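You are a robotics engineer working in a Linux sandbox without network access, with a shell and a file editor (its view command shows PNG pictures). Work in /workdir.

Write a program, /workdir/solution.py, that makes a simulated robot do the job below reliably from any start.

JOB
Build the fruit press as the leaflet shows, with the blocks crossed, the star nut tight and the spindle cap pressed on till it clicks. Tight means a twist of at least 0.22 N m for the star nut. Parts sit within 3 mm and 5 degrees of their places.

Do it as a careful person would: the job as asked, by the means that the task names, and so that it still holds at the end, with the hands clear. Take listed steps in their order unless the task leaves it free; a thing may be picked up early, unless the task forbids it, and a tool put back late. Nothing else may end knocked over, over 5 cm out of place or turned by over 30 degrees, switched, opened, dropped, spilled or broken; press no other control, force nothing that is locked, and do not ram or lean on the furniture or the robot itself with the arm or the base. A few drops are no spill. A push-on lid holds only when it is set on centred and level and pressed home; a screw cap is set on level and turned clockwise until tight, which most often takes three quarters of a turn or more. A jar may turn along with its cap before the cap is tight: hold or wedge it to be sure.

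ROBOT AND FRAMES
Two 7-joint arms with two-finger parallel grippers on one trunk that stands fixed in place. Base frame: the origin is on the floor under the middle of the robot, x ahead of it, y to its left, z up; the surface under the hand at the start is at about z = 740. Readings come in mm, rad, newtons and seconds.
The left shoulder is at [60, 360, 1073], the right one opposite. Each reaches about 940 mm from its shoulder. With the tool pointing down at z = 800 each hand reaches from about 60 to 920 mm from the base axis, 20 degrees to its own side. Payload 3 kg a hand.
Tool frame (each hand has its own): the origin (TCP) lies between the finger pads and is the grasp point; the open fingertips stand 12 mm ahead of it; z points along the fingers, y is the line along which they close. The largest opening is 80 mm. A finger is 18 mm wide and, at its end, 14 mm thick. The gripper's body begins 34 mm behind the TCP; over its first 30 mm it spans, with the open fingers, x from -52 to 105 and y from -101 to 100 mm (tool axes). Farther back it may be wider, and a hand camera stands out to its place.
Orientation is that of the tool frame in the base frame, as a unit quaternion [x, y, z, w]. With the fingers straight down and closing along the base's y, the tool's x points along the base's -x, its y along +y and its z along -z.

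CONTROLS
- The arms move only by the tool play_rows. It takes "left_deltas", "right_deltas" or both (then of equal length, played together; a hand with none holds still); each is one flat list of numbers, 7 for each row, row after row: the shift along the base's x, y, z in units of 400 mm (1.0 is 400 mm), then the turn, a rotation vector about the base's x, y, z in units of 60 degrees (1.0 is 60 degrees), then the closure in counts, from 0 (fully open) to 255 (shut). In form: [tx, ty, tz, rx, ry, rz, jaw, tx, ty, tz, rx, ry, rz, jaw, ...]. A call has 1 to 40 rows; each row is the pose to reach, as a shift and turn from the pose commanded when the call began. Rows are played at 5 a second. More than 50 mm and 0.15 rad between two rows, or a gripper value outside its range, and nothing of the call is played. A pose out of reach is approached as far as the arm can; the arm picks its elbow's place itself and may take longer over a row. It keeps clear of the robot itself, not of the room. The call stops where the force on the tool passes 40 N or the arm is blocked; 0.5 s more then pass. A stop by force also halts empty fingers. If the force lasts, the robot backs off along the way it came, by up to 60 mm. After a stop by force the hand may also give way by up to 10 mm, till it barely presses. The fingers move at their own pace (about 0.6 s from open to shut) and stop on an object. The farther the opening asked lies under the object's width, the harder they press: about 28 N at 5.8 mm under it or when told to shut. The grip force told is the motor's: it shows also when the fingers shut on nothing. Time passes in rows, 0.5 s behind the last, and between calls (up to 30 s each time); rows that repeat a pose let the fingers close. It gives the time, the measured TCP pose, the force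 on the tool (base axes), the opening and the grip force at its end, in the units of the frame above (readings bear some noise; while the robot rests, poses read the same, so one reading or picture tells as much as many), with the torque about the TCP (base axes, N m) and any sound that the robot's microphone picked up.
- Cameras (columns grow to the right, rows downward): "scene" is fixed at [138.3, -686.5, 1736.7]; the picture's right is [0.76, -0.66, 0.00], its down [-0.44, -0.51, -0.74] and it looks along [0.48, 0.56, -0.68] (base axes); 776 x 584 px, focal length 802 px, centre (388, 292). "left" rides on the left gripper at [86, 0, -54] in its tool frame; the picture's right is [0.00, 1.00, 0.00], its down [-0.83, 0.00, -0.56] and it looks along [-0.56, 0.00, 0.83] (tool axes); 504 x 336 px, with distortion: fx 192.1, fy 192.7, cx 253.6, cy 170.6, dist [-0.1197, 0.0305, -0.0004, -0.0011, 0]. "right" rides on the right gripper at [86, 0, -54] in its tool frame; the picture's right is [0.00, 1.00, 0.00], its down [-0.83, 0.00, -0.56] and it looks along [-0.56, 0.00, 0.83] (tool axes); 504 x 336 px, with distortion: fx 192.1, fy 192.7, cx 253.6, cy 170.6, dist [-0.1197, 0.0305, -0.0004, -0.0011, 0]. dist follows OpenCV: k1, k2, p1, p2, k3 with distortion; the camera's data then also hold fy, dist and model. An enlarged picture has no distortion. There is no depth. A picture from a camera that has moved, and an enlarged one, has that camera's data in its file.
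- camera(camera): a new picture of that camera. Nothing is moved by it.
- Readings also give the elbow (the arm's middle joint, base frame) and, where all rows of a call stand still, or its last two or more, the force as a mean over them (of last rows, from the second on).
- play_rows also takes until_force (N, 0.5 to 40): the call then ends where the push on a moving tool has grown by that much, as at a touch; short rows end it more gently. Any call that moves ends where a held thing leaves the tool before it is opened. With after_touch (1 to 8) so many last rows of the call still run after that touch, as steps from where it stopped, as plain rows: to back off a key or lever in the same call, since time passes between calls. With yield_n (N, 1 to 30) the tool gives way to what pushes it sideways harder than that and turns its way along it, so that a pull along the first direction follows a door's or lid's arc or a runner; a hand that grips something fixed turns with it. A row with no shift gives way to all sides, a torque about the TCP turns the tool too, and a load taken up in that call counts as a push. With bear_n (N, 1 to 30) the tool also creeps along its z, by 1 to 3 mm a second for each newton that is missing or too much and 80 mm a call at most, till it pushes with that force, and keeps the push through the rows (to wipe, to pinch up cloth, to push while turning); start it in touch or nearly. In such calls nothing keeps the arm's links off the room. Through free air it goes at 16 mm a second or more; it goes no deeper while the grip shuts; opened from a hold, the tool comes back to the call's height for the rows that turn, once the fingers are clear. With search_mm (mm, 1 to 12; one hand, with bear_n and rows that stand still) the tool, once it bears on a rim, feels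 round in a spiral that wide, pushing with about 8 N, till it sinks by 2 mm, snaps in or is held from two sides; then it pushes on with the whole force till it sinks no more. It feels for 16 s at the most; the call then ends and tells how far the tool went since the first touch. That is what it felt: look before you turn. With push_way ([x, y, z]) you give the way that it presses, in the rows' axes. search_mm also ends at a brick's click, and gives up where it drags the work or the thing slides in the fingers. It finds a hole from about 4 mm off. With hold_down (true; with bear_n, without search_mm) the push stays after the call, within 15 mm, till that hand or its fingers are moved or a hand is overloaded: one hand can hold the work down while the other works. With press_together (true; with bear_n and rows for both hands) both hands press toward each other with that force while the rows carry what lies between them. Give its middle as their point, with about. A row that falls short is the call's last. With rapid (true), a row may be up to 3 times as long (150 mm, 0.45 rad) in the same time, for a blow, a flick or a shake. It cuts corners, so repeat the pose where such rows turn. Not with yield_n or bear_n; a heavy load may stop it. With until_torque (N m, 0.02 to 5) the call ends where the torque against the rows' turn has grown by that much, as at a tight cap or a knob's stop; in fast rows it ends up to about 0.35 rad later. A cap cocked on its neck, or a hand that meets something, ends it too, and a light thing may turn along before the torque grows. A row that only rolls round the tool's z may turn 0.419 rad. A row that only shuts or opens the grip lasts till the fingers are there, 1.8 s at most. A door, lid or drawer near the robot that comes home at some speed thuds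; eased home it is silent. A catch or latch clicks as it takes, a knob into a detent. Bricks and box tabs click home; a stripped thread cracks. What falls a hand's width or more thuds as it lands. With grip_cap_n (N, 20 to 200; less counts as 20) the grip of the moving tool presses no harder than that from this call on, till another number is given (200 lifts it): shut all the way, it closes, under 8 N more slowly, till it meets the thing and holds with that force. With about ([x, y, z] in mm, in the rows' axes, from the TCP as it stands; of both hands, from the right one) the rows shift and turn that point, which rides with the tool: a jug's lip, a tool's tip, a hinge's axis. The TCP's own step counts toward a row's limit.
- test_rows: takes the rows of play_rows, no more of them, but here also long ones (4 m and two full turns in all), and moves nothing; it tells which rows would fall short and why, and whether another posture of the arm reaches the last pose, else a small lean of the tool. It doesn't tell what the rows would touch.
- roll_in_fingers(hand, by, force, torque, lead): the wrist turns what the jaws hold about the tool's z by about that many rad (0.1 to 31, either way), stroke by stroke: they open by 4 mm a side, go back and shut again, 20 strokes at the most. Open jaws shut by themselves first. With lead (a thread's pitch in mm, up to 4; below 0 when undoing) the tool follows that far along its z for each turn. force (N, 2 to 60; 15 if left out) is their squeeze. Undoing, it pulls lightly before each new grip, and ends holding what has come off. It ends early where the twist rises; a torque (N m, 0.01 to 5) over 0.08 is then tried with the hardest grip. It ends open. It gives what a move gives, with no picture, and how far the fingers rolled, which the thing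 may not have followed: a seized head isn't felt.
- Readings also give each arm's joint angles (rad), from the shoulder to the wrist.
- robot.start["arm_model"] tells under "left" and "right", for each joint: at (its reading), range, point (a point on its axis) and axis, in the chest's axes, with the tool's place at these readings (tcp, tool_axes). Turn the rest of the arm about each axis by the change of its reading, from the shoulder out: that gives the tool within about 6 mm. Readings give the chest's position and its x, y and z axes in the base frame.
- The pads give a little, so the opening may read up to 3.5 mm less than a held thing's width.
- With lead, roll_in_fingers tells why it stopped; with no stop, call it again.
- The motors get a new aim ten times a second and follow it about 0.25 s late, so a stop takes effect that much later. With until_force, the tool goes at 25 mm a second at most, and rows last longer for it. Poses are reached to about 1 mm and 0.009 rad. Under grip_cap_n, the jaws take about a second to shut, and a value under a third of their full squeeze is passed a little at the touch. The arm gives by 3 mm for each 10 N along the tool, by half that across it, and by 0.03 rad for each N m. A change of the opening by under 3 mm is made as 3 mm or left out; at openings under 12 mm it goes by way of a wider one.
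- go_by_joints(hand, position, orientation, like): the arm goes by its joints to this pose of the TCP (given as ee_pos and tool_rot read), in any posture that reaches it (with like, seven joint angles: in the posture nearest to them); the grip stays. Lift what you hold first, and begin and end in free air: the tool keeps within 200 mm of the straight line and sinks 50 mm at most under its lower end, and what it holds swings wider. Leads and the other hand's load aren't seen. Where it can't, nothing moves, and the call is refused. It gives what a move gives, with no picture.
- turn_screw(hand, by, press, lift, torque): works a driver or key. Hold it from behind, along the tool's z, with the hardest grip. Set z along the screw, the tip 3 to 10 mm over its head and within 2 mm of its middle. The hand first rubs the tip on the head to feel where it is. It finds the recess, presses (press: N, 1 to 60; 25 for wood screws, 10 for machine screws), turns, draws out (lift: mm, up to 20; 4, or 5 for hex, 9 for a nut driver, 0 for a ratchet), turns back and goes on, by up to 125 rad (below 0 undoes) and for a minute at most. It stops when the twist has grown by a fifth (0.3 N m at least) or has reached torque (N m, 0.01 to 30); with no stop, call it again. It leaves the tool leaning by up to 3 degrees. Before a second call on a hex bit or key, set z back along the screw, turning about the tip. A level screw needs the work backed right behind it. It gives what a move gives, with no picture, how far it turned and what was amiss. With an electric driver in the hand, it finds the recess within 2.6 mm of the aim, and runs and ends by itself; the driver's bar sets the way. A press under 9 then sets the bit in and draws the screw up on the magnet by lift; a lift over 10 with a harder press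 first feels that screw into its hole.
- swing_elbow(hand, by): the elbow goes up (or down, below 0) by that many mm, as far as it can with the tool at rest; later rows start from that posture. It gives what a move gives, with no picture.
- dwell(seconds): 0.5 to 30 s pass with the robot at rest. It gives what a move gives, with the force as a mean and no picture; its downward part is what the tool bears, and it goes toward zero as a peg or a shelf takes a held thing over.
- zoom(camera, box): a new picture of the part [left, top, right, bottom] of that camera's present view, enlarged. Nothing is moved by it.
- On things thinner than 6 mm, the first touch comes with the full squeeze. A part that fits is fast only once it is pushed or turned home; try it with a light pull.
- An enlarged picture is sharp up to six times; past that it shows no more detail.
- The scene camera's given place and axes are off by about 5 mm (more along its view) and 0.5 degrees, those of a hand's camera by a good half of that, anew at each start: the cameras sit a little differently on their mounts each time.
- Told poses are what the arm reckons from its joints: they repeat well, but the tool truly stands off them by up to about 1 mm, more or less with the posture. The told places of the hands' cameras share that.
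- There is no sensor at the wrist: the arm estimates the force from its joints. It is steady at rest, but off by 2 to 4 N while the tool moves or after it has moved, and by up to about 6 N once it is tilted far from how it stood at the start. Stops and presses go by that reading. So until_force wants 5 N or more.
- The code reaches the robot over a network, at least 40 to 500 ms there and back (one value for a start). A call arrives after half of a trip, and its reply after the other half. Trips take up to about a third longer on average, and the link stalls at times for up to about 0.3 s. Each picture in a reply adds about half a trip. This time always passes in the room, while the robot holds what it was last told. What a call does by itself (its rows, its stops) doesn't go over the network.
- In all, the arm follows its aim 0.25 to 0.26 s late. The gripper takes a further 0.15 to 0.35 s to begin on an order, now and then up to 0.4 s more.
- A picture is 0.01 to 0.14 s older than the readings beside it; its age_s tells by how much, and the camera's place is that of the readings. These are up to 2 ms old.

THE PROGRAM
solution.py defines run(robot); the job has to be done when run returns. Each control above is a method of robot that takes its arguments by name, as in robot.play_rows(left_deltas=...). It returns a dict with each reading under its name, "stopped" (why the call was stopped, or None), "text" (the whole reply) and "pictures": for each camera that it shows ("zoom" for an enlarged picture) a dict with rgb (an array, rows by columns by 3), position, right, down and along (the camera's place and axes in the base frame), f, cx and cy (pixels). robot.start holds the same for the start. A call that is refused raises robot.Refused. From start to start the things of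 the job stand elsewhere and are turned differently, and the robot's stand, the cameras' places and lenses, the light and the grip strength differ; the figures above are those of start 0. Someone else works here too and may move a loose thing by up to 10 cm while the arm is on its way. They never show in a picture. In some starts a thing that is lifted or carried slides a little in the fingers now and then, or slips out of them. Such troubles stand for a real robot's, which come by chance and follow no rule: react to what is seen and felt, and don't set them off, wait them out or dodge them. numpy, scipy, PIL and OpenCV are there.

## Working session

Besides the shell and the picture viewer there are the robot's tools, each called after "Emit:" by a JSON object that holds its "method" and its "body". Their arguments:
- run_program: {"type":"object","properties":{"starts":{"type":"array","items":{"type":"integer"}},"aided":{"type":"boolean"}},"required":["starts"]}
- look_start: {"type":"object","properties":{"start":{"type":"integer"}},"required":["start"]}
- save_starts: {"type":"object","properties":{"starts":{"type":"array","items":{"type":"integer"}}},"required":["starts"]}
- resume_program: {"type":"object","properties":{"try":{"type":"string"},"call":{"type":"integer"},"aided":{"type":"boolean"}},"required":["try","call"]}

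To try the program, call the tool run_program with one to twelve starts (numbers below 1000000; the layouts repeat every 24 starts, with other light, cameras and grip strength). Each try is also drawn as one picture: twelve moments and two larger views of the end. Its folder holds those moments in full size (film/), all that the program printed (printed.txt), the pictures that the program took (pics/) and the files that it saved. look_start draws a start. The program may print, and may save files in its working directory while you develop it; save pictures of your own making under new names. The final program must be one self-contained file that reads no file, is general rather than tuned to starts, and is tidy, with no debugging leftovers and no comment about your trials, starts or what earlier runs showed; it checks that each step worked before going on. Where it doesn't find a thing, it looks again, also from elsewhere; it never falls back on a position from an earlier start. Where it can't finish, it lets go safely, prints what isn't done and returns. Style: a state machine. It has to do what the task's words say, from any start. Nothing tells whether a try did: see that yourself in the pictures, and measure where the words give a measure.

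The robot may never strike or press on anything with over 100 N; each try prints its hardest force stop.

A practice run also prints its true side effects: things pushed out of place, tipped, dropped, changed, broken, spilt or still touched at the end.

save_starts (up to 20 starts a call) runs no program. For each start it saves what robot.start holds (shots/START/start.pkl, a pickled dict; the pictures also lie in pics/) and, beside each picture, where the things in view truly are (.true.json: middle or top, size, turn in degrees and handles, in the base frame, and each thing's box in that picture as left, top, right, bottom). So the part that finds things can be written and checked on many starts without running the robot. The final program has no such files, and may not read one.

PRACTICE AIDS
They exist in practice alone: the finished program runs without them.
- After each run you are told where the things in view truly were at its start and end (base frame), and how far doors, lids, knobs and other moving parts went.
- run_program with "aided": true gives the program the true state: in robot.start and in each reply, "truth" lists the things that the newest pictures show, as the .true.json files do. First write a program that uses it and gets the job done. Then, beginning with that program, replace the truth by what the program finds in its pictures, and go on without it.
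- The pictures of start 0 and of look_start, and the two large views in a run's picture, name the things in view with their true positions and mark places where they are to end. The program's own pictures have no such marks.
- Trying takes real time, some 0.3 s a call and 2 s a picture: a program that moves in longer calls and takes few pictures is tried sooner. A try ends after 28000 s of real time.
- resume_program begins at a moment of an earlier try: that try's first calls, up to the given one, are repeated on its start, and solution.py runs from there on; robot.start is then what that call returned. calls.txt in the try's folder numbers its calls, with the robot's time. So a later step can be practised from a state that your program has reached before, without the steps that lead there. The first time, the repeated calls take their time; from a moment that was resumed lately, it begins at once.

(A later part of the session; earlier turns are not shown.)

```bash
cd /workdir; cat src/e_parts.py src/f_bench.py
```

```text
# ---------------------------------------------------------------------------------------------
# The parts and the leaflet's steps

@dataclass(eq=False)
class Grip:
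    tool: np.ndarray        # the TCP in the part's axes
    width: float            # of the part between the pads
    slack: float            # how much wider the jaws stand open round it
    cost: float = 0.0
    builds: bool = True     # False for a grip that only serves to set the part aside

    def __post_init__(self):
        self.skin = apply(self.tool, hand_skin(min(self.width + self.slack, FULL_OPENING)))


@dataclass(eq=False)
class Kind:
    name: str
    shape: Shape
    period: float           # the turn after which it looks the same; 0 if it is round
    least: float            # the score that a sighting needs
    grips: list = field(default_factory=list)
    spots: np.ndarray = None        # where its colour shows
    tint: callable = None           # tells from the colours there whether it can be this kind

    def __post_init__(self):
        self.sketch, self.skin = sketch_of(self.shape), self.shape.skin()

    def twins(self, where):
        """All poses that stand for the same place."""
        return [where @ upright((0, 0, 0), turn) for turn in np.arange(0, 2 * PI - 1e-6, self.period or rad(15))]


def redness(colours):
    red, green, blue = np.moveaxis(colours, -1, 0)
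    return (red - green - 1.2 * abs(green - blue)) / (red + green + blue + 30)


def is_red(colours):
    return np.median(redness(colours)) > 0.07


def is_warm(colours):
    red, green, blue = np.median(colours, axis=0)
    return red > 1.15 * blue and red > 0.9 * green and green > 0.9 * blue


def is_dotted(colours):
    return colours.mean(1).std() > 0.06 * colours.mean() and np.median(redness(colours)) < 0.05


def is_black(colours):
    colour = np.median(colours, axis=0)
    return colour.max() < 85 and np.ptp(colour) < 8 + 0.3 * colour.max()


def low_grips(width, slack, yaw=0.0, ahead=0.0, cost=0.0, builds=True):
    """Grips whose fingertips reach down almost to the part's foot, at several leans."""
    return [Grip(upright((0, 0, 0), yaw) @ hand_pose((ahead, 0, 2 + 12 * np.cos(lean) + 9 * abs(np.sin(lean))), 0, lean),
                 width, slack, cost + extra, builds and lean >= 0)
            for lean, extra in zip(rad([-25, 0, 15, 28, 40]), (0.6, 0.3, 0.0, 0.1, 0.3))]


FRAME_KIND = Kind("frame", FRAME, PI / 5, 0.6,
                  [Grip(hand_pose((0, 0, 165), 0, rad(lean)), 14.1, 30) for lean in (0, 15, 28)])
RACK_KIND = Kind("rack", RACK, 2 * PI, 0.45)
FULL_RACK = Kind("rack", LOADED_RACK, 2 * PI, 0.5, [], at_height(rectangle(-170, -100, -80, 80), 0), is_warm)
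DRAIN = Kind("drain plate", drain_shape(), 0, 0.55, [Grip(hand_pose((3, 0, 20.5), 0, rad(38)), 25.4, 10)],
             at_height(np.vstack([circle(radius, 20) for radius in (20, 27, 34, 41)]), 4), is_dotted)
HALF_PLATE = Kind("half plate", half_plate_shape(), 2 * PI, 0.7,
                  [Grip(hand_pose((0, 23.5, 47), PI / 2, rad(15)), 21.8, 5),
                   *(Grip(hand_pose((0, 30, 42), yaw, rad(lean)), width, 12, builds=False) for lean in (0, 20, 35)
                     for yaw, width in ((0, 28.2), (PI / 2, 21.8), (PI, 28.2), (-PI / 2, 21.8)))],
                  at_height([(30, 8), (-30, 8), (25, 25), (-25, 25)], 11.8), is_warm)
STAVE = Kind("stave", stave_shape(), PI, 0.5, [Grip(hand_pose((3, 0, 77), 0, rad(38)), 8, 8)])
BLOCK = Kind("block", block_shape(), PI, 0.72,
             [Grip(hand_pose((12, 0, 20), 0, rad(25)), 30, 7),
              *(Grip(hand_pose((0, 0, 17), 0, rad(lean)), 30, 12, builds=False) for lean in (0, 35))],
             at_height([(x, y) for x in (-35, -20, 20, 35) for y in (-7, 7)], 18), is_warm)
WASHER = Kind("washer", washer_shape(), 0, 0.76, low_grips(32.2, 12), at_height(circle(12, 12), 10), is_warm)
NUT = Kind("star nut", nut_shape(), PI / 2, 0.66,
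           low_grips(57.8, 10) + low_grips(45.9, 10, PI / 4, ahead=19, cost=0.5, builds=False)[2:]
           + low_grips(13, 10, ahead=27, cost=1.0, builds=False),
           at_height(np.vstack([circle(radius, 4, -PI / 4, 7 * PI / 4) for radius in (11, 17, 23)]), 17), is_red)
CAP = Kind("spindle cap", cap_shape(), 0, 0.72, low_grips(22.2, 12), at_height(circle(6, 8), 15), is_black)


@dataclass(eq=False)
class Step:
    number: int             # in the leaflet; steps of one number may be taken in any order
    kind: Kind
    seat: np.ndarray        # the part's pose in the frame's axes
    entry: float            # height of the part's foot where the frame begins to guide it
    slide: float = 0.0      # the last bit of the way, which the fingers can't follow


STEPS = [
    Step(2, DRAIN, shift(z=FLOOR), SPINDLE_TOP, slide=31.0),
    *(Step(3, HALF_PLATE, upright((0, 0, FLOOR + 4), yaw), RING_TOP) for yaw in (0, PI)),
    *(Step(4, STAVE, upright((0, 0, FLOOR), angle) @ upright((SLOT_RADIUS, 0, 0), PI / 2), RING_TOP)
      for angle in np.arange(10) * PI / 5),
    Step(5, BLOCK, upright((0, 0, 110.0), PI / 2), SPINDLE_TOP),
    Step(6, BLOCK, shift(z=128.0), SPINDLE_TOP),
    Step(7, WASHER, shift(z=146.0), SPINDLE_TOP),
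    NUT_STEP := Step(8, NUT, shift(z=167.0), SPINDLE_TOP),
    CAP_STEP := Step(9, CAP, shift(z=178.0), SPINDLE_TOP),
]
WRENCH = Grip(hand_pose((0, 0, 16), PI / 4), 35.7, 24)      # the pads lie between the star nut's arms
NUT_HOME, LEAD = 156.0, 2.0


@dataclass(eq=False)
class Thing:
    kind: Kind
    pose: np.ndarray        # None while it is sought


@dataclass(eq=False)
class Fitted:
    """A part that is built in and goes where the frame goes."""
    kind: Kind
    frame: Thing
    seat: np.ndarray

    @property
    def pose(self):
        return self.frame.pose @ self.seat


# ---------------------------------------------------------------------------------------------
# The bench: what stands where

TABLE, BOARD = 740.0, 750.0
FINE, COARSE = Plan((360, -720), (1060, 760), 1.0), Plan((480, -600), (1000, 640), 2.0)


def disc(radius):
    return cv2.getStructuringElement(cv2.MORPH_ELLIPSE, (2 * round(radius) + 1,) * 2)


class Relief:
    """How high the given things reach over each spot of the table."""

    MARGINS = (0, 1, 3, 6, 12)

    def __init__(self, things):
        heights = np.full(FINE.x.shape, TABLE, np.float32)
        pieces = [apply(thing.pose, np.vstack([at_height(corners, z) for z in levels]))
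                  for thing in things for corners, *levels in thing.kind.shape.pieces]
        for corners in sorted(pieces, key=lambda corners: corners[:, 2].max()):
            outline = np.round(16 * (corners[:, :2] - FINE.low) / FINE.cell)[:, ::-1].astype(np.int32)
            cv2.fillConvexPoly(heights, cv2.convexHull(outline), float(corners[:, 2].max()), shift=4)
        self.grown = {margin: cv2.dilate(heights, disc(margin)) for margin in self.MARGINS}

    def height(self, points, margin=0):
        return self.grown[margin][FINE.cells(points)]

    def overlap(self, points, margin):
        """How far the points have to rise to clear everything that is within the margin sideways."""
        return float((self.height(points, margin) - points[:, 2]).max())

    def crowding(self, points):
        """0 for points that have room, more for tight ones and infinite for those that touch."""
        for margin, cost in ((12, 0.0), (6, 0.3), (3, 0.8), (1, 2.0), (0, 4.0)):
            if self.overlap(points, margin) < 0:
                return cost
        return np.inf


class Bench:
    """The frame, the rack, the loose parts and the ones built in."""

    def __init__(self):
        self.frame, self.rack = Thing(FRAME_KIND, None), Thing(RACK_KIND, None)
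        self.loose = []
        self.built = {}                                 # step: fitted part
        self.tight = self.clicked = False
        self.room = np.zeros(COARSE.x.shape)            # how far bare surface extends round each spot

    @property
    def front(self):
        """How near to the robot the table is known to come."""
        return apply(self.rack.pose, RACK.bounds)[:, 0].min() - 10

    def press(self):
        return [] if self.frame.pose is None else [self.frame, *self.built.values()]

    def things(self, without=None):
        things = [*([] if without is self.frame else self.press()), self.rack, *self.loose]
        return [thing for thing in things if thing is not without and thing.pose is not None]

    def forget(self, thing):
        if thing in self.loose:
            self.loose.remove(thing)
        thing.pose = None

    def relief(self, without=None):
        return Relief(self.things(without))

    def screens(self, point, without=None, within=220.0):
        return [(thing.kind.shape, thing.pose) for thing in self.things(without)
                if norm((place_of(thing.pose) - point)[:2]) < within]

    def lacking(self, kind):
        needed = sum(step.kind is kind and step not in self.built for step in STEPS)
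        return needed - sum(thing.kind is kind for thing in self.loose)

    def note_room(self, view):
        """Marks the surface that this view from above shows without any edge."""
        points = COARSE.points(TABLE + 4)
        flat = np.log(sample(view.image, view.pixels(points), cv2.BORDER_REPLICATE) + 25)
        slope = np.hypot(*(norm(cv2.Sobel(flat, cv2.CV_32F, *order), axis=2) for order in ((1, 0), (0, 1)))) / 8
        bare = (slope < 0.13) & view.sees(points.reshape(-1, 3), margin=4).reshape(slope.shape)
        room = COARSE.cell * cv2.distanceTransform(np.pad(bare, 1).astype(np.uint8), cv2.DIST_L2, 5)[1:-1, 1:-1]
        self.room = np.maximum(self.room, room)

    def sightings(self, kind, views, count):
        """Where things of this kind seem to stand, the likeliest first."""
        relief, found = self.relief(), []
        for view in views:
            for guess in proposals(view, kind.sketch, kind.period, TABLE + 5, count):
                support = BOARD if kind is FULL_RACK else max(relief.height(place_of(guess)), TABLE + 2)
                screens = self.screens(place_of(guess))
                if support > BOARD + 3 or view.sees(apply(guess, kind.shape.points), screens).mean() < 0.6:
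                    continue
                sighting = view.locate(kind.shape, guess, 4, 8, 0.08 if kind.period else 0, screens)
                if kind.tint is None or kind.tint(view.colours(apply(sighting.pose, kind.spots))):
                    eye, spot = place_of(view.camera), place_of(sighting.pose)
                    sighting.pose[:3, 3] = eye + (spot - eye) * (support - eye[2]) / (spot[2] - eye[2])
                    found.append(sighting)
        return sorted((sighting for sighting in found if sighting.score >= kind.least), key=lambda s: -s.score)

    def is_vacant(self, thing):
        points = apply(thing.pose, 0.85 * thing.kind.skin)
        return np.mean(self.relief().height(points) > place_of(thing.pose)[2] + 11) < 0.1

    def find_frame(self, views):
        for sighting in self.sightings(FRAME_KIND, views, 2)[:1]:
            def spout_redness(where):
                spout = apply(where, SPOUT)
                seen = [redness(view.colours(spout))[view.sees(spout, [(FRAME, where)], -8)] for view in views]
                return np.concatenate([*seen, [0.0]]).mean()
            self.frame.pose = max(FRAME_KIND.twins(sighting.pose), key=spout_redness)

    def find_rack(self, views):
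        """Finds the rack with its staves still in it."""
        for sighting in self.sightings(FULL_RACK, views, 2)[:1]:
            self.rack.pose = sighting.pose
            self.loose += [Thing(STAVE, self.rack.pose @ slot) for slot in RACK_SLOTS]

    def find_parts(self, views):
        for kind in (DRAIN, HALF_PLATE, BLOCK, NUT, WASHER, CAP):
            for sighting in self.sightings(kind, views, 6) if self.lacking(kind) else ():
                thing = Thing(kind, sighting.pose)
                if self.lacking(kind) and self.is_vacant(thing):
                    self.loose.append(thing)
```

```bash
cd /workdir; cat src/g_plan.py
```

```text
# ---------------------------------------------------------------------------------------------
# Planning

HOVER = 60.0


@dataclass
class Hold:
    """A way to have a hand on a thing at some place."""
    cost: float
    arm: Arm
    grip: Grip
    pose: np.ndarray        # the twin of the thing's pose that the grip refers to


@dataclass
class Job:
    """One thing to be carried to one place."""
    thing: Thing
    arm: Arm
    grip: Grip
    grasp: np.ndarray       # the TCP in the thing's axes
    target: np.ndarray      # the thing's pose at the end; in the frame's axes if it is built in
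    step: Step = None
    cost: float = 0.0
    tries: int = 0

    @classmethod
    def joining(cls, thing, take, leave, step=None, axes=np.eye(4)):
        turn = inv(thing.pose) @ take.pose
        return cls(thing, take.arm, take.grip, turn @ take.grip.tool, inv(axes) @ leave.pose @ inv(turn), step,
                   take.cost + leave.cost + take.grip.cost)


def cheapest(options):
    return min((option for option in options if option and option.cost < np.inf),
               key=lambda option: option.cost, default=None)


def hold_at(arm, grip, twins, relief, low=0.0, high=HOVER):
    """The easiest of the twins for this grip, with the hand between these two lifts."""
    tools, best = np.array(twins) @ grip.tool, None
    costs = np.maximum(*(arm.strain(shift(z=lift) @ tools) for lift in (low, high))) + 0.02 * abs(arm.posture(tools)[1] + PI / 2)
    for index in np.argsort(costs):
        if costs[index] < (best.cost if best else np.inf):
            points = np.vstack([apply(twins[index], grip.skin), arm.forearm(tools[index])]) + (0, 0, low)
            best = cheapest([best, Hold(costs[index] + relief.crowding(points), arm, grip, twins[index])])
    return best


class Planner:
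    """Chooses hands, grips and places."""

    def __init__(self, bench, arms):
        self.bench, self.arms = bench, arms

    def holds(self, kind, where, relief, grips, low=0.0, high=HOVER):
        twins = kind.twins(where)
        found = (hold_at(arm, grip, twins, relief, low, high) for arm in self.arms for grip in grips)
        return sorted(filter(None, found), key=lambda hold: hold.cost + hold.grip.cost)

    def takes(self, thing):
        return self.holds(thing.kind, thing.pose, self.bench.relief(without=thing), thing.kind.grips)

    def seatings(self, step, frame, relief):
        grips = [grip for grip in step.kind.grips if grip.builds]
        return self.holds(step.kind, frame @ step.seat, relief, grips, step.slide, step.entry - step.seat[2, 3] + 20)

    def next_job(self):
        """Builds in a part of the first open step, or else sets one where that can be done."""
        bench = self.bench
        steps = [step for step in STEPS if step not in bench.built]
        relief = bench.relief()
        seatings = {step: self.seatings(step, bench.frame.pose, relief) for step in steps if step.number == steps[0].number}
        takes = {thing: self.takes(thing) for thing in bench.loose if thing.kind is steps[0].kind}
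        job = cheapest(Job.joining(thing, take, leave, step, bench.frame.pose)
                       for step in seatings for leave in seatings[step] for thing in takes for take in takes[thing]
                       if take.arm is leave.arm and take.grip is leave.grip)
        if job is None or job.cost > 4.5:
            aside = cheapest(self.set_aside(thing, takes[thing], sum(seatings.values(), [])) for thing in takes)
            job = aside if aside and (job is None or aside.cost + 3 < job.cost) else job
        if job is None:
            raise Trouble(f"no hand can bring a {steps[0].kind.name} to its place")
        return job

    def wrench_hold(self, nut):
        """The hold on the star nut that allows the longest stroke."""
        holds = [Hold(arm.strain(tool) - arm.clockwise_room(tool) + (0.0 if arm.calibrated else 9.0), arm, WRENCH, twin)
                 for arm in self.arms for twin in NUT.twins(nut.pose) for tool in [twin @ WRENCH.tool]
                 if arm.strain(shift(z=30) @ tool) < 1]
        if not holds:
            raise Trouble("no hand can turn the star nut")
        return cheapest(holds)

    def bare_spots(self, thing, away_from):
        """Places on the work surface with room for the thing."""
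        bench, relief = self.bench, self.bench.relief()
        radius = np.ptp(thing.kind.skin[:, :2], axis=0).max() / 2
        spots = COARSE.points(TABLE + 2)[::10, ::10][bench.room[::10, ::10] > radius + 8]
        known = np.array([place_of(other.pose) for other in bench.things()])
        spots = spots[(spots[:, 0] > bench.front + radius) & (spots[:, 0] < known[:, 0].mean())
                      & (spots[:, 1] > known[:, 1].min() - 20) & (spots[:, 1] < known[:, 1].max())]
        spots[:, 2] = np.maximum(relief.height(spots), spots[:, 2])
        around = at_height(np.vstack([circle(share * radius, 12) for share in (0.4, 1.0)]), 1.0)
        return [spot for spot in spots if spot[2] <= BOARD and relief.overlap(spot + around, 12) < 0
                and norm((spot - away_from)[:2]) > 170]

    def set_aside(self, thing, takes, seatings, frame=None):
        """A job that leaves the thing where a grip of the seatings can take it."""
        frame = self.bench.frame.pose if frame is None else frame
        kind, jobs = thing.kind, []
        relief = Relief([*self.bench.things(without=thing), Thing(FRAME_KIND, frame)])
        later = list({(hold.arm, hold.grip): hold for hold in seatings[::-1]}.values())[-3:]
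        for spot in self.bare_spots(thing, place_of(frame)):
            for yaw in np.arange(0, kind.period or 0.1, rad(30)):
                twins = kind.twins(upright(spot, yaw))[::1 if kind.period else 2]
                again = cheapest(hold_at(hold.arm, hold.grip, twins, relief) for hold in later)
                for take in takes[:3] if again else ():
                    leave = hold_at(take.arm, take.grip, twins, relief)
                    if leave:
                        jobs.append(Job.joining(thing, take, leave))
                        jobs[-1].cost += (again.cost + norm(spot - place_of(thing.pose)) / 1000
                                          + 20 / self.bench.room[COARSE.cells(spot)])
        return cheapest(jobs)

    def frame_place(self):
        """Where the frame should stand for the hands to reach all of it, and to have room beside it."""
        bench, here = self.bench, self.bench.frame.pose
        moves = lattice(-np.arange(0, 221, 10), span(48, 12), rz=span(rad(60), rad(4)))
        places = np.array([upright(place_of(here) + move[:3], yaw_of(here) + move[5]) for move in moves])
        feet = np.stack([place_of(places @ shift(*foot)) for foot in FEET], axis=1)
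        under_pan = norm((feet - place_of(here))[..., :2], axis=2) < PAN_RADIUS + 5
        room = np.where(under_pan, 30, bench.room[COARSE.cells(feet)]).min(1)
        costs = norm(moves[:, :2], axis=1) / 400 + 0.3 * abs(moves[:, 5]) - np.minimum(room, 30) / 30
        on_board = Relief([bench.rack]).height(feet, 12).max(1) > TABLE
        costs[(room < 16) | (feet[..., 0].min(1) < bench.front + 10) | on_board] = np.inf
        costs[~moves.any(1)] = -1.5
        for kind in (HALF_PLATE, STAVE, BLOCK):
            grip, parts = kind.grips[0], [thing.pose for thing in bench.loose if thing.kind is kind]
            if not parts:
                continue
            arm = min(self.arms, key=lambda arm: norm(place_of(np.mean(parts, axis=0)) - arm.shoulder))
            hands = np.vstack([apply(min(kind.twins(part), key=lambda twin: arm.posture(twin @ grip.tool)[0]), grip.skin)
                               for part in parts])
            gaps = KDTree(hands[hands[:, 2] < TABLE + 150, :2]).query(place_of(places)[:, :2])[0]
            costs += np.maximum(0, 80 - gaps) / 3
            for step in STEPS:
                if step.kind is kind and step not in bench.built:
                    tools = np.array([places @ twin @ grip.tool for twin in kind.twins(step.seat)])
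                    strains = np.maximum(*(arm.strain(shift(5, 0, lift) @ tools) for lift in (0, 70))).min(0)
                    costs += 0.3 * np.minimum(strains, 5) ** 2
        return places[np.argmin(costs)]

    def arranging_job(self, goal):
        """Clears the frame's new place of small parts, then carries the frame there; None once it is there."""
        bench, frame = self.bench, self.bench.frame
        distance, angle = apart(frame.pose, goal)
        if distance < 15 and angle < rad(8):
            return None
        for thing in bench.loose:
            if thing.kind in (WASHER, NUT, CAP) and norm((place_of(thing.pose) - place_of(goal))[:2]) < 150:
                step = next(step for step in STEPS if step.kind is thing.kind)
                job = self.set_aside(thing, self.takes(thing), self.seatings(step, goal, Relief([])), goal)
                if job:
                    return job
        relief, jobs = bench.relief(without=frame), []
        for arm in self.arms:
            for grip in FRAME_KIND.grips:
                for twin in FRAME_KIND.twins(frame.pose):
                    holds = [hold_at(arm, grip, [end], relief) for end in (twin, goal @ inv(frame.pose) @ twin)]
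                    if all(holds):
                        jobs.append(Job.joining(frame, *holds))
                        jobs[-1].cost += 0.0 if arm.calibrated else 0.5
        return cheapest(jobs)
```

```bash
cd /workdir; cat src/h_builder.py; cat dev/hooks.py dev/ed.py dev/lib.py
```

```text
# ---------------------------------------------------------------------------------------------
# The state machine

class State(Enum):
    SURVEY = auto()
    CHOOSE = auto()
    CALIBRATE = auto()
    PICK = auto()
    SET_DOWN = auto()
    INSERT = auto()
    VERIFY = auto()
    TIGHTEN = auto()
    PRESS = auto()
    RECOVER = auto()
    INSPECT = auto()
    LEAVE = auto()
    DONE = auto()


LOOKOUTS = [[("left", 660, 400), ("left", 660, 130), ("right", 660, -130), ("right", 660, -380)],
            [("left", 790, 400), ("left", 790, 130)],
            [("left", 570, 400), ("left", 570, 130)],
            [("right", 790, -130), ("right", 790, -380), ("right", 570, -130), ("right", 570, -380)]]
CALIBRATION_POSES = [(-170, 34), (-185, 8), (-115, 18), (-55, 0), (0, -18), (55, 0)]    # turn and lean, degrees
FRAME_OUTLINE = np.vstack([at_height(circle(68, 12), RING_TOP), (0, 0, SPINDLE_TOP)])
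CLEAR_HEIGHT = 1010.0


class Builder:
    def __init__(self, robot):
        self.robot = robot
        self.arms = {side: Arm(robot, side) for side in ("left", "right")}
        self.bench = Bench()
        self.planner = Planner(self.bench, list(self.arms.values()))
        self.frame_goal = None
        self.arranged = False
        self.job = None
        self.held = None            # pose of the job's thing in the tool, while the jaws hold it
        self.trouble = None
        self.patience = 20          # how many more setbacks and detours are put up with
        self.surveys = self.strokes = 0
        self.state = State.SURVEY

    def run(self):
        while self.state is not State.DONE:
            try:
                self.state = getattr(self, self.state.name.lower())()
            except (Trouble, self.robot.Refused) as trouble:
                print(f"{self.state.name.lower()}: {trouble}")
                self.trouble = trouble
                self.patience -= 1
                self.state = State.RECOVER if self.patience > -5 else State.DONE
        self.report()

    def report(self):
        bench = self.bench
        undone = [f"a {step.kind.name} is not in place" for step in STEPS if step not in bench.built]
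        undone += ["the star nut is not tight"] * (not bench.tight) + ["the cap has not clicked"] * (not bench.clicked)
        print("Not done: " + "; ".join(undone) if undone else "The fruit press is built.")

    # Moving about

    def travel(self, arm, goal):
        """Up, across and down to the goal, clear of all that is known."""
        load = self.job.thing if self.held is not None and arm is self.job.arm else None
        relief, start = self.bench.relief(without=load), arm.tool
        skin = hand_skin(arm.opening) if load is None else np.vstack([hand_skin(arm.width), apply(self.held, load.kind.skin)])
        level = 0.0
        for step in (start, *arm.between(start, goal, pace=15.0)):
            points = np.vstack([apply(step, skin), arm.forearm(step)])
            level = max(level, step[2, 3] + max(relief.overlap(points, 12), TABLE + 30 - points[:, 2].min()) + 15)
        rise, fall = (shift(z=level - end[2, 3]) @ end if end[2, 3] < level else None for end in (start, goal))
        arm.go(*(corner for corner in (rise, goal if fall is None else fall) if corner is not None))
        arm.raise_elbow()
        if fall is not None:
            arm.go(goal)

    def take_turn(self, arm):
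        """Gets the other arm out of the way."""
        for other in self.arms.values():
            if other is not arm and apart(other.tool, other.rest)[0] > 30:
                self.travel(other, other.rest)

    def let_go(self):
        self.job.arm.set_opening(self.job.grip.width + self.job.grip.slack)
        self.held = None

    def holds(self, thing):
        return self.held is not None and thing is self.job.thing

    # Looking

    def sight(self, view, thing, reach, rise, screens=()):
        """Brings the pose of a standing thing up to date."""
        kind, bench = thing.kind, self.bench
        hidden_by = [(other.kind.shape, other.pose) for other in bench.things()
                     if other is not thing and not self.holds(other) and apart(other.pose, thing.pose)[0] < 220]
        twist = min(0.2, reach / 50) if kind.period else 0.0
        sighting = view.locate(kind.shape, thing.pose, reach, rise, twist, [*hidden_by, *screens], 4 if reach > 5 else 1)
        if sighting.score < 0.75 * kind.least:
            raise Trouble(f"the {kind.name} is not where it was", missing=thing)
        thing.pose = sighting.pose

    def look_at(self, arm, thing, reach, rise, screens=()):
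        outline = FRAME_OUTLINE if thing.kind is FRAME_KIND else thing.kind.shape.bounds
        points = apply(thing.pose, outline)
        view = arm.look(np.vstack([points + reach + 3, points - reach - 3]), least=45.0)
        self.sight(view, thing, reach, rise, screens)
        return view

    def slide_in(self, view):
        """The pose in the tool to which the held thing seems to have slid, or None."""
        kind, guess = self.job.thing.kind, view.tool @ self.held
        screens = [(part.kind.shape, part.pose) for part in self.bench.press()]
        kept = view.fit(kind.shape, guess, view.tool, (0.7, 0.5, 0.7, 0.005, 0.01, 0.005), screens)
        slides = lattice(x=span(7, 0.7), z=span(7, 0.7), ry=span(0.24, 0.03))
        slid = max((view.fit(kind.shape, where, view.tool, (1.5, 0.7, 1.5, 0.01, 0.03, 0.01), screens)
                    for where in view.sweep(kind.shape, guess, view.tool, slides, screens, 1.5, 3)),
                   key=lambda sighting: sighting.evidence)
        if max(kept.score, slid.score) < 0.35:
            raise Trouble(f"the {kind.name} doesn't show in the jaws")
        return inv(view.tool) @ slid.pose if slid.evidence - kept.evidence > 0.1 * slid.count else None

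    def sight_held(self, view):
        """Brings the pose of the thing in the jaws up to date. A slide counts if it shows against two backgrounds."""
        arm, first = self.job.arm, self.slide_in(view)
        if first is not None:
            arm.go(shift(-12, 12, 35) @ arm.tool, pace=15.0)
            second = self.slide_in(arm.look(apply(arm.tool @ first, self.job.thing.kind.shape.bounds)))
            if second is not None and norm(place_of(arm.tool @ (first - second))[:2]) < 2.5:
                self.held = second

    def sight_seat(self, view, part, lifts, twist):
        """Finds how high a part sits on the spindle or in its slot, and how it is turned. Tells if it shows at all."""
        shape, axes = part.kind.shape, part.pose
        screens = [(other.kind.shape, other.pose) for other in self.bench.press() if other is not part]
        steps = lattice(z=np.arange(*lifts, 0.5), rz=span(twist, 0.02))
        sighting = max((view.fit(shape, guess, axes, (0.15, 0.15, 2, 0.003, 0.003, 0.03 if twist else 1e-5), screens)
                        for guess in view.sweep(shape, axes, axes, steps, screens, 1.5, 2)), key=lambda found: found.score)
        change = inv(axes) @ sighting.pose
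        part.seat = part.seat @ upright((0, 0, change[2, 3]), yaw_of(change))
        return sighting.score > 0.6 * part.kind.least

    def look_over_seat(self, reach):
        """Looks at the frame and the held part together."""
        arm, shape, frame = self.job.arm, self.job.thing.kind.shape, self.bench.frame
        view = arm.look(np.vstack([apply(frame.pose, FRAME_OUTLINE), apply(arm.tool @ self.held, shape.bounds)]))
        self.sight(view, frame, reach, 2, [(shape, view.tool @ self.held)])
        return view

    def over_seat(self, lift):
        """The tool's pose that has the held part so far over its seat."""
        return shift(z=lift) @ self.bench.frame.pose @ self.job.target @ inv(self.held)

    # States

    def survey(self):
        """Looks over the table from above till all that is needed is found; each time from other spots."""
        bench, views = self.bench, []
        nudge = turned((min(self.surveys, 1) * 35, 0), 2.4 * self.surveys)
        self.surveys += 1
        bench.room[:] = 0
        for lookouts in LOOKOUTS:
            for side, *spot in lookouts:
                arm = self.arms[side]
                self.take_turn(arm)
                if self.held is None:
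                    arm.opening = FULL_OPENING
                self.travel(arm, arm.vantage(np.append(spot + nudge, TABLE), PI, rad(34), 400))
                views.append(arm.look(apply(arm.tool @ CAMERA_IN_TOOL, [(-300, -270, 400), (300, 170, 400)])))
                bench.note_room(views[-1])
            if bench.frame.pose is None:
                bench.find_frame(views)
            if bench.rack.pose is None:
                bench.find_rack(views)
            if bench.frame.pose is not None and bench.rack.pose is not None:
                bench.find_parts(views)
                views = []
                if not any(bench.lacking(step.kind) for step in STEPS):
                    break
        return State.CHOOSE

    def choose(self):
        bench = self.bench
        if self.held is not None:
            return State.INSERT if self.job.step else State.SET_DOWN
        if self.patience <= 0:
            return State.LEAVE
        if bench.frame.pose is None or bench.rack.pose is None:
            self.patience -= 4
            return State.SURVEY
        if NUT_STEP in bench.built and not bench.tight:
            return State.TIGHTEN
        if len(bench.built) == len(STEPS):
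            return State.INSPECT
        wanted = next(step.kind for step in STEPS if step not in bench.built)
        if not any(thing.kind is wanted for thing in bench.loose):
            print(f"no {wanted.name} is in sight")
            self.patience -= 4
            return State.SURVEY
        self.job = None
        if not self.arranged and wanted not in (NUT, CAP):
            if self.frame_goal is None:
                self.frame_goal = self.planner.frame_place()
            self.job = self.planner.arranging_job(self.frame_goal)
            self.arranged = self.job is None
        self.job = self.job or self.planner.next_job()
        self.take_turn(self.job.arm)
        return State.PICK if self.job.arm.calibrated else State.CALIBRATE

    def calibrate(self):
        """Finds how the camera sits on its mount, from pictures of the frame taken all round."""
        arm, frame, views = self.job.arm, self.bench.frame, []
        for turn, lean in CALIBRATION_POSES:
            middle = apply(frame.pose, (0, 0, RING_TOP))
            self.travel(arm, arm.vantage(middle, arm.bearing(middle) + arm.sense * rad(turn), rad(lean), 215, aside=35))
            views.append((self.look_at(arm, frame, 18, 10), frame.pose))
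        marks = np.vstack([at_height(circle(60, 4), RING_TOP), (0, 0, SPINDLE_TOP)])
        for _ in range(2):
            fits = [view.fit(FRAME, where, shift(*apply(where, (0, 0, RING_TOP))), (5, 5, 5, 0.03, 0.03, 0.03)).pose
                    for view, where in views]
            seen = [apply(inv(view.camera) @ where, marks) for (view, _), where in zip(views, fits)]

            def misses(amounts):
                mount, where = pose(amounts[:3], amounts[3:6]), frame.pose @ upright(amounts[6:9], amounts[9])
                return np.ravel([apply(view.told @ mount, points) - apply(where, marks) for (view, _), points in zip(views, seen)])

            amounts = least_squares(misses, np.zeros(10), loss="soft_l1", x_scale=[1, 1, 1, 0.01, 0.01, 0.01, 1, 1, 1, 0.01]).x
            error = np.sqrt(np.mean(misses(amounts) ** 2))
            if error > 1.5:
                raise Trouble("the pictures of the frame don't agree")
            arm.mount, frame.pose = pose(amounts[:3], amounts[3:6]), frame.pose @ upright(amounts[6:9], amounts[9])
            views = [(View(view.picture, arm.mount, view.width), frame.pose) for view, _ in views]
        arm.calibrated = True
        return State.CHOOSE

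    def pick(self):
        job = self.job
        arm, thing, grip = job.arm, job.thing, job.grip
        arm.opening = min(grip.width + grip.slack, FULL_OPENING)
        self.travel(arm, shift(z=HOVER) @ thing.pose @ job.grasp)
        self.look_at(arm, thing, 15, 0 if thing.kind is STAVE else 10)
        clear = thing.kind.skin[:, 2].max() + 5 - apply(job.grasp, hand_skin(arm.opening))[:, 2].min()
        arm.go(shift(z=min(clear, HOVER)) @ thing.pose @ job.grasp, pace=20.0)
        self.look_at(arm, thing, 4, 0 if thing.kind is STAVE else 2)
        goal = thing.pose @ job.grasp
        arm.settle(shift(z=arm.tool[2, 3] - goal[2, 3]) @ goal, within=0.8)
        if arm.move(goal, pace=4.0, until_force=8) and apart(arm.tool, goal)[0] > 2.5:
            raise Trouble(f"the fingers met something over the {thing.kind.name}")
        self.look_at(arm, thing, 3, 0 if thing.kind is STAVE else 1)
        arm.settle(thing.pose @ job.grasp, within=0.6)
        arm.set_opening(0)
        if not arm.spans(grip.width):
            raise Trouble(f"the jaws missed the {thing.kind.name}", missing=thing)
        self.held = inv(arm.tool) @ thing.pose
        self.held[1, 3] = inv(job.grasp)[1, 3]
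        arm.go(shift(z=26) @ arm.tool, pace=8.0)
        return State.INSERT if job.step else State.SET_DOWN

    def set_down(self):
        job = self.job
        arm, thing = job.arm, job.thing
        self.take_turn(arm)
        self.travel(arm, shift(z=22) @ job.target @ inv(self.held))
        if thing.kind is not FRAME_KIND:
            self.sight_held(arm.look(apply(arm.tool @ self.held, thing.kind.shape.bounds)))
            arm.go(shift(z=14) @ job.target @ inv(self.held), pace=10.0)
        touched = arm.move(shift(z=-16) @ job.target @ inv(self.held), pace=2.0, until_force=20 if thing.kind is FRAME_KIND else 6)
        if not touched or not arm.spans(job.grip.width):
            raise Trouble(f"the {thing.kind.name} has not come to stand")
        landed = arm.tool @ self.held
        thing.pose = upright(place_of(landed), yaw_of(landed))
        self.let_go()
        self.patience -= 1
        arm.go(shift(z=45) @ arm.tool, pace=15.0)
        self.look_at(arm, thing, 6, 4)
        return State.CHOOSE

    def insert(self):
        job = self.job
        arm, step = job.arm, job.step
        entry = step.entry - step.seat[2, 3]
        self.take_turn(arm)
        self.travel(arm, self.over_seat(entry + 22))
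        self.sight_held(self.look_over_seat(8))
        arm.go(self.over_seat(entry + 22), self.over_seat(entry + 3), pace=10.0)
        self.look_over_seat(2)
        arm.settle(self.over_seat(entry + 3), within=0.6)
        arm.heard = ""
        if not arm.move(self.over_seat(entry - 5), pace=1.0, until_force=9):
            arm.move(self.over_seat(step.slide or -2.5), pace=4.0, until_force=9)
        if arm.tool[2, 3] > self.over_seat(step.slide + 6)[2, 3] or not arm.spans(job.grip.width):
            raise Trouble(f"the {step.kind.name} doesn't go in")
        if step is CAP_STEP:
            return State.PRESS
        self.let_go()
        return State.VERIFY
< truncated lines 298-321 >
...star nut. It is tight when the hand's twist falls far enough as the jaws let go."""
        bench, nut = self.bench, self.bench.built[NUT_STEP]
        self.strokes += 1
        if self.strokes > 24:
            return State.LEAVE
        hold = self.planner.wrench_hold(nut)
        arm, grasp = hold.arm, inv(nut.pose) @ hold.pose @ WRENCH.tool
        self.take_turn(arm)
        arm.opening = WRENCH.width + WRENCH.slack
        self.travel(arm, shift(z=35) @ nut.pose @ grasp)
        if not self.sight_seat(self.look_at(arm, bench.frame, 3, 2), nut, (-3, 3), 0.3):
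            raise Trouble("the star nut doesn't show on the spindle")
        arm.go(nut.pose @ grasp, pace=10.0)
        arm.settle(nut.pose @ grasp, within=0.6)
        arm.set_opening(0)
        if not arm.spans(WRENCH.width):
            raise Trouble("the jaws missed the star nut")
        arm.go(shift(z=-1) @ arm.tool)
        axis, heading, height = place_of(nut.pose), arm.heading(arm.tool, arm.roll), nut.seat[2, 3] - NUT_HOME
        if arm.screw(axis, arm.clockwise_room(arm.tool) - 0.5, LEAD, 0.04 if height < 3.5 else 0.2, until_torque=0.3):
            for _ in range(10):
                if arm.torque[2] < 0.5:
                    arm.screw(axis, rad(2), LEAD, 0.04)
        twist, turn = arm.torque[2], heading - arm.heading(arm.tool, arm.roll)
        arm.set_opening(WRENCH.width + WRENCH.slack)
        nut.seat = nut.seat @ upright((0, 0, -LEAD * turn / (2 * PI)), -turn)
        bench.tight = twist - arm.torque[2] > 0.36 and nut.seat[2, 3] < NUT_HOME + 2.5
        return State.CHOOSE

    def press(self):
        """Pushes the cap down on the spindle, harder each time, till it clicks."""
        arm = self.job.arm
        for force in (12, 20, 30, None):
            self.bench.clicked = "snap" in arm.heard or "click" in arm.heard
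            if self.bench.clicked:
                self.let_go()
                return State.VERIFY
            if force:
                arm.move(self.over_seat(-6), pace=1.0, until_force=force)
        raise Trouble("the cap doesn't click")

    def recover(self):
        """Gets the hands clear, then tries again, puts the load back or looks for what is missing."""
        bench, job, missing = self.bench, self.job, getattr(self.trouble, "missing", None)
        dropped_in = False
        if self.held is not None and not job.arm.spans(job.grip.width):
            dropped_in = job.step and norm(place_of(job.arm.tool - self.over_seat(0))[:2]) < 6
            self.held = None
        for arm in self.arms.values():
            if arm.opening == 0 and self.held is None:
                arm.set_opening(max(arm.width + 10, job.grip.width + job.grip.slack))
            if arm.tool[2, 3] < CLEAR_HEIGHT - 5 and not self.holds(bench.frame):
                arm.move(shift(z=CLEAR_HEIGHT - arm.tool[2, 3]) @ arm.tool, pace=15.0)
        if self.held is not None:
            job.tries += 1
            if job.tries > 2 or self.patience <= 0:
                job.step, job.target = None, job.thing.pose
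        if missing is None:
            return State.VERIFY if dropped_in else State.CHOOSE
        bench.forget(missing)
        if missing is bench.frame:
            self.frame_goal, self.arranged = None, False
        return State.SURVEY

    def inspect(self):
        """A last look at the parts that can have turned or risen since they were built in."""
        bench, arm = self.bench, self.job.arm
        top = apply(bench.frame.pose, (0, 0, RING_TOP + 30))
        self.travel(arm, arm.vantage(top, yaw_of(arm.tool), rad(20), 200))
        view = self.look_at(arm, bench.frame, 3, 2)
        for step, part in bench.built.items():
            if step.kind in (BLOCK, CAP):
                self.sight_seat(view, part, (-3, 3), 0.16 if step.kind.period else 0)
        return State.LEAVE

    def leave(self):
        """Takes both hands well clear of the press."""
        left, right = self.arms.values()
        self.take_turn(right)
        for arm in (right, left):
            self.travel(arm, arm.home)
        return State.DONE


def run(robot):
    Builder(robot).run()


# ======== development harness ========
import pickle, sys, types, os, io, time
np.set_printoptions(suppress=True, linewidth=200, precision=2)
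def P(T): return '(%.1f %.1f %.1f|%.1f %.1f %.1f)' % (*place_of(T), *np.degrees(rotvec_of(T)))
_G = globals()
def _table():
    t = {}
    for n, v in _G.items():
        if isinstance(v, type) and v.__module__ == __name__ or isinstance(v, Shape): t['g:' + n] = v
        if isinstance(v, Kind):
            t['k:' + n] = v; t['s:' + n] = v.shape
            for i, g in enumerate(v.grips): t['p:%s:%d' % (n, i)] = g
    for i, s in enumerate(STEPS): t['t:%d' % i] = s
    t['w'] = WRENCH
    for s in State: t['e:' + s.name] = s
    return t
class Spy:
    def __init__(self, robot): self._r = robot; self.n = 0; self.start = robot.start; self.Refused = robot.Refused; self.t = 0
    def __getattr__(self, name):
        f = getattr(self._r, name)
        def call(**k):
            self.n += 1
            r = f(**k)
            if 't' in r: self.t = r['t']
            if name == 'play_rows':
                s = 'left' if 'left_deltas' in k else 'right'
                o = {a: b for a, b in k.items() if 'deltas' not in a}
                snd = r.get('sound') or r.get('sounds') or ''
                LOG('  #%d t%.0f %s rows %d %s -> %s F%s T%s w%.1f g%.0f E%s %s %s' % (self.n, self.t, s[0], len(k[s + '_deltas']) // 7, o or '', r[s + '_ee_pos'], r[s + '_contact_force'], r[s + '_ft_torque'], r[s + '_grip_width'], r[s + '_grip_force'], np.round(r[s + '_elbow']).astype(int), (r['stopped'] or '')[:70].replace('stopped in ', '').replace('the force on the tool changed by as much as was asked', 'touch'), snd))
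                x = [k + ': ' + str(v) for k, v in r.items() if not k.startswith(('left', 'right', 'chest', 'stopped', 'text', 'pictures')) and k != 't']; x and LOG('    EXTRA', x)
            elif name == 'zoom': r['pictures']['zoom']['n'] = self.n
            else: LOG('  #%d' % self.n, name, k, r[k.get('hand', 'left') + '_elbow'], r['stopped'] or '', [k + ': ' + str(v) for k, v in r.items() if not k.startswith(('left', 'right', 'chest', 'stopped', 'text', 'pictures'))])
            return r
        return call
KEYS = set()
_log = open('log.txt', 'w', buffering=1)
def LOG(*a): _log.write(' '.join(map(str, a)) + '\n')
_print = print
def print(*a): _print(*a); LOG('!!', *a)
def dump(b, path):
    t = {id(v): k for k, v in _table().items()}; t[id(b.robot)] = 'robot'
    for a in b.arms.values(): t[id(a.lens)] = 'lens:' + a.side
    class Pk(pickle.Pickler):
        def persistent_id(self, o): return t.get(id(o))
    b.trouble = b.trouble and Trouble(str(b.trouble), getattr(b.trouble, 'missing', None))
    room = b.bench.room; b.bench.room = room.astype(np.float16)
    with open(path, 'wb') as f: Pk(f).dump(b)
    b.bench.room = room
def load(robot, path):
    t = _table(); t['robot'] = robot
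    for s, l in pickle.load(open(os.path.dirname(path) + '/lens.pkl', 'rb')).items(): t['lens:' + s] = l
    class Up(pickle.Unpickler):
        def persistent_load(self, k): return t[k]
    b = Up(open(path, 'rb')).load(); b.bench.room = b.bench.room.astype(float)
    return b
def name_of(shape): return next((v.name for v in _G.values() if isinstance(v, Kind) and v.shape is shape), 'x').split()[0]
_fit = View.fit
QUIET = [False]; HELD = []
_sh = Builder.slide_in
def slide_in(self, view, *a, **k):
    HELD.append(view.tool @ self.held); h = self.held
    pickle.dump((self.job.thing.kind.name, self.held, self.bench.frame.pose, [(STEPS.index(s), p.seat) for s, p in self.bench.built.items()]), open('ov/%04d.held' % view.picture['n'], 'wb'))
    try:
        r = _sh(self, view, *a, **k)
        if r is not None: LOG('!! SLID?', view.picture['n'], self.job.thing.kind.name, P(inv(h) @ r))
        return r
    finally: HELD.clear()
Builder.slide_in = slide_in
_lg = Builder.let_go
def let_go(self):
    j = self.job
    if j.step and self.held is not None: LOG('   LETGO', j.thing.kind.name, P(inv(self.bench.frame.pose @ j.target) @ j.arm.tool @ self.held), 'roll %.2f %.2f stretch %.0f' % (j.arm.roll, *j.arm.posture(j.arm.tool)[::-1]))
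    _lg(self)
Builder.let_go = let_go
def fit(self, shape, start, axes, spread, screens=(), **k):
    r = _fit(self, shape, start, axes, spread, screens, **k)
    n = self.picture.get('n')
    if not QUIET[0] and n:
        LOG('    fit #%d %s %.2f/%d %s' % (n, name_of(shape), r.score, r.count, P(r.pose)), *(['d', (place_of(r.pose) - place_of(HELD[0] if HELD else start)).round(1), np.degrees(rotvec_of(inv(HELD[0] if HELD else start) @ r.pose)).round(1)] if HELD else []))
        if not hasattr(self, 'ov'): self.ov = cv2.resize(np.ascontiguousarray(self.picture['rgb'][..., ::-1]), None, fx=2, fy=2, interpolation=cv2.INTER_CUBIC)
        for p in self.pixels(apply(r.pose, self.edges_of(shape, r.pose, screens)[0])):
            cv2.circle(self.ov, tuple(np.round((2 * p + .5) * 16).astype(int)), 14, (0, 255, 0) if shape is FRAME else (255, 0, 255), -1, cv2.LINE_AA, 4)
        cv2.imwrite('ov/%04d.jpg' % n, self.ov)
    return r
View.fit = fit
_ss = Builder.sight_seat
def sight_seat(self, view, part, *a):
    h = part.seat; r = _ss(self, view, part, *a); LOG('   SEAT', part.kind.name, r, P(part.seat), P(inv(h) @ part.seat)); return r
Builder.sight_seat = sight_seat
def quiet(cls, name):
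    f = getattr(cls, name)
    def g(*a, **k):
        q = QUIET[0]; QUIET[0] = True
        try: return f(*a, **k)
        finally: QUIET[0] = q
    setattr(cls, name, g)
for _n in ('find_frame', 'find_rack', 'find_parts'): quiet(Bench, _n)
_look = Arm.look
def look(self, *a, **k):
    v = _look(self, *a, **k)
    pickle.dump((v.picture, self.mount, self.width), open('ov/%04d.pkl' % v.picture['n'], 'wb'))
    return v
Arm.look = look
def traced(name):
    f = getattr(Builder, name)
    def g(self):
        dump(self, 'st/%04d_%s.pkl' % (self.robot.n, name))
        j = self.job
        LOG('== %s #%d t%.0f cpu%.0f' % (name.upper(), self.robot.n, self.robot.t, time.process_time()), *((j.thing.kind.name, j.arm.side, 'grip', j.thing.kind.grips.index(j.grip), P(j.thing.pose), '->', P(j.target), 'cost %.1f' % j.cost) if j and name == 'pick' else ()))
        if STOP(self): return State.DONE
        r = f(self)
        if name == 'calibrate': LOG('   mount', P(self.job.arm.mount), 'frame', P(self.bench.frame.pose))
        if name == 'survey': LOG('   found', [(x.kind.name, np.round(place_of(x.pose)).astype(int).tolist()) for x in self.bench.things() if x.kind is not STAVE])
        return r
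    setattr(Builder, name, g)
RESUME = None
STOP = lambda b: False
#CONFIG
for _s in State:
    if hasattr(Builder, _s.name.lower()): traced(_s.name.lower())
def run(robot):
    spy = Spy(robot); os.makedirs('ov', exist_ok=True); os.makedirs('st', exist_ok=True)
    if RESUME:
        b = load(spy, RESUME); spy.n = int(os.path.basename(RESUME)[:4])
    else: b = Builder(spy)
    pickle.dump({s: a.lens for s, a in b.arms.items()}, open('st/lens.pkl', 'wb'))
    b.run()
    _print('built', len(b.bench.built), 'calls', spy.n, 't', spy.t)
def ed(f,*pairs):
    import glob
    p=glob.glob('/workdir/src/'+f+'_*.py')[0];s=open(p).read()
    for a,b in zip(pairs[::2],pairs[1::2]):
        assert s.count(a)==1,(s.count(a),a)
        s=s.replace(a,b)
    open(p,'w').write(s)
def method(f,name,text):
    """replace a def (any indent) by text"""
    import glob,re
    p=glob.glob('/workdir/src/'+f+'_*.py')[0];L=open(p).read().split('\n')
    i=[k for k,l in enumerate(L) if re.match(r'\s*def '+name+r'\(',l)];assert len(i)==1,(name,i);i=i[0]
    ind=len(L[i])-len(L[i].lstrip());j=i+1
    while j<len(L) and (not L[j].strip() or len(L[j])-len(L[j].lstrip())>ind): j+=1
    while not L[j-1].strip(): j-=1
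    L[i:j]=text.strip('\n').split('\n') if text.strip() else []
    open(p,'w').write('\n'.join(L))
import pickle,sys,time,glob,os
for _f in sorted(glob.glob('/workdir/src/*.py')): exec(compile(open(_f).read(),_f,'exec'))
np.set_printoptions(suppress=True,linewidth=200,precision=2)
def P(T): return '(%.1f %.1f %.1f y%.1f)'%(*place_of(T),np.degrees(yaw_of(T)))
def V(run,n): return View(*pickle.load(open(glob.glob(f'/workdir/runs/{run}*/ov/{n:04d}.pkl')[0],'rb')))
def overlay(v,items,sc=2):
    im=cv2.resize(np.ascontiguousarray(v.picture['rgb'][...,::-1]),(504*sc,336*sc),interpolation=cv2.INTER_CUBIC);f=np.array([504*sc/v.image.shape[1],336*sc/v.image.shape[0]])
    for sh,T,scr in items:
        for p in v.pixels(apply(T,v.edges_of(sh,T,scr)[0])): cv2.circle(im,tuple(np.round(((p+.5)*f-.5)*16).astype(int)),14,(255,0,255),-1,cv2.LINE_AA,4)
    return im
def tile(ims,cols):
    ims=list(ims)
    while len(ims)%cols: ims.append(ims[0]*0)
    cv2.imwrite('/workdir/dev/m.png',np.vstack([np.hstack(ims[i:i+cols]) for i in range(0,len(ims),cols)]))
def dims(make,p0,obs,round_=False):
    """fit sizes with the height fixed; obs: (view,pose,screens)"""
    p=np.array(p0,float);poses=[o[1] for o in obs]
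    for it in range(4):
        sh=make(*p);J=[];R=[];W=[];n=len(p)
        for i,(v,_,scr) in enumerate(obs):
            T=poses[i]=v.fit(sh,poses[i],shift(*place_of(poses[i])),(3,3,1e-3,1e-5,1e-5,1e-5 if round_ else .05),scr,(4,3,2)).pose
            eye=apply(inv(T),place_of(v.camera));pts,tan=sh.edges(eye);ok=~sh.hides(pts,eye)&v.sees(apply(T,pts),scr)
            px=v.pixels(apply(T,pts[ok]));ways=v.ways(pts[ok],tan[ok],T);ac=turned(ways,PI/2);off,st=v.nearest_edges(px,ways,3)
            j=np.zeros((len(px),n+2*len(obs)))
            for k in range(n):
                q=make(*(p+1e-3*np.eye(n)[k])).edges(eye)[0]
                if len(q)==len(pts): j[:,k]=((v.pixels(apply(T,q[ok]))-px)*ac).sum(1)/1e-3
            for k in range(2): j[:,n+2*i+k]=((v.pixels(apply(T,pts[ok])+1e-3*np.eye(3)[k])-px)*ac).sum(1)/1e-3
            J.append(j);R.append(off);W.append(np.minimum(st/15,1)/(1+(off/1.2)**2))
        J,R,W=np.vstack(J),np.hstack(R),np.hstack(W)
        p+=np.linalg.solve(J.T@(J*W[:,None])+2*np.eye(J.shape[1]),J.T@(W*R))[:n]
    return p
def B(run,call=None,state=''):
    """the builder as it was saved"""
    d=glob.glob(f'/workdir/runs/{run}' if run.endswith('/') else f'/workdir/runs/{run}*')[0]
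    f=sorted(glob.glob(d+'/st/%s_%s*.pkl'%('%04d'%call if call is not None else '[0-9]*',state)))[-1]
    t={}
    for n,v in globals().items():
        if isinstance(v,(type,Shape)): t['g:'+n]=v
        if isinstance(v,Kind):
            t['k:'+n]=v;t['s:'+n]=v.shape
            for i,g in enumerate(v.grips): t['p:%s:%d'%(n,i)]=g
    for i,s in enumerate(STEPS): t['t:%d'%i]=s
    for s in State: t['e:'+s.name]=s
    t['w']=WRENCH;t['robot']=None
    for s,l in pickle.load(open(d+'/st/lens.pkl','rb')).items(): t['lens:'+s]=l
    class Up(pickle.Unpickler):
        def persistent_load(self,k): return t.get(k)
    b=Up(open(f,'rb')).load();b.bench.room=b.bench.room.astype(float)
    return b
```

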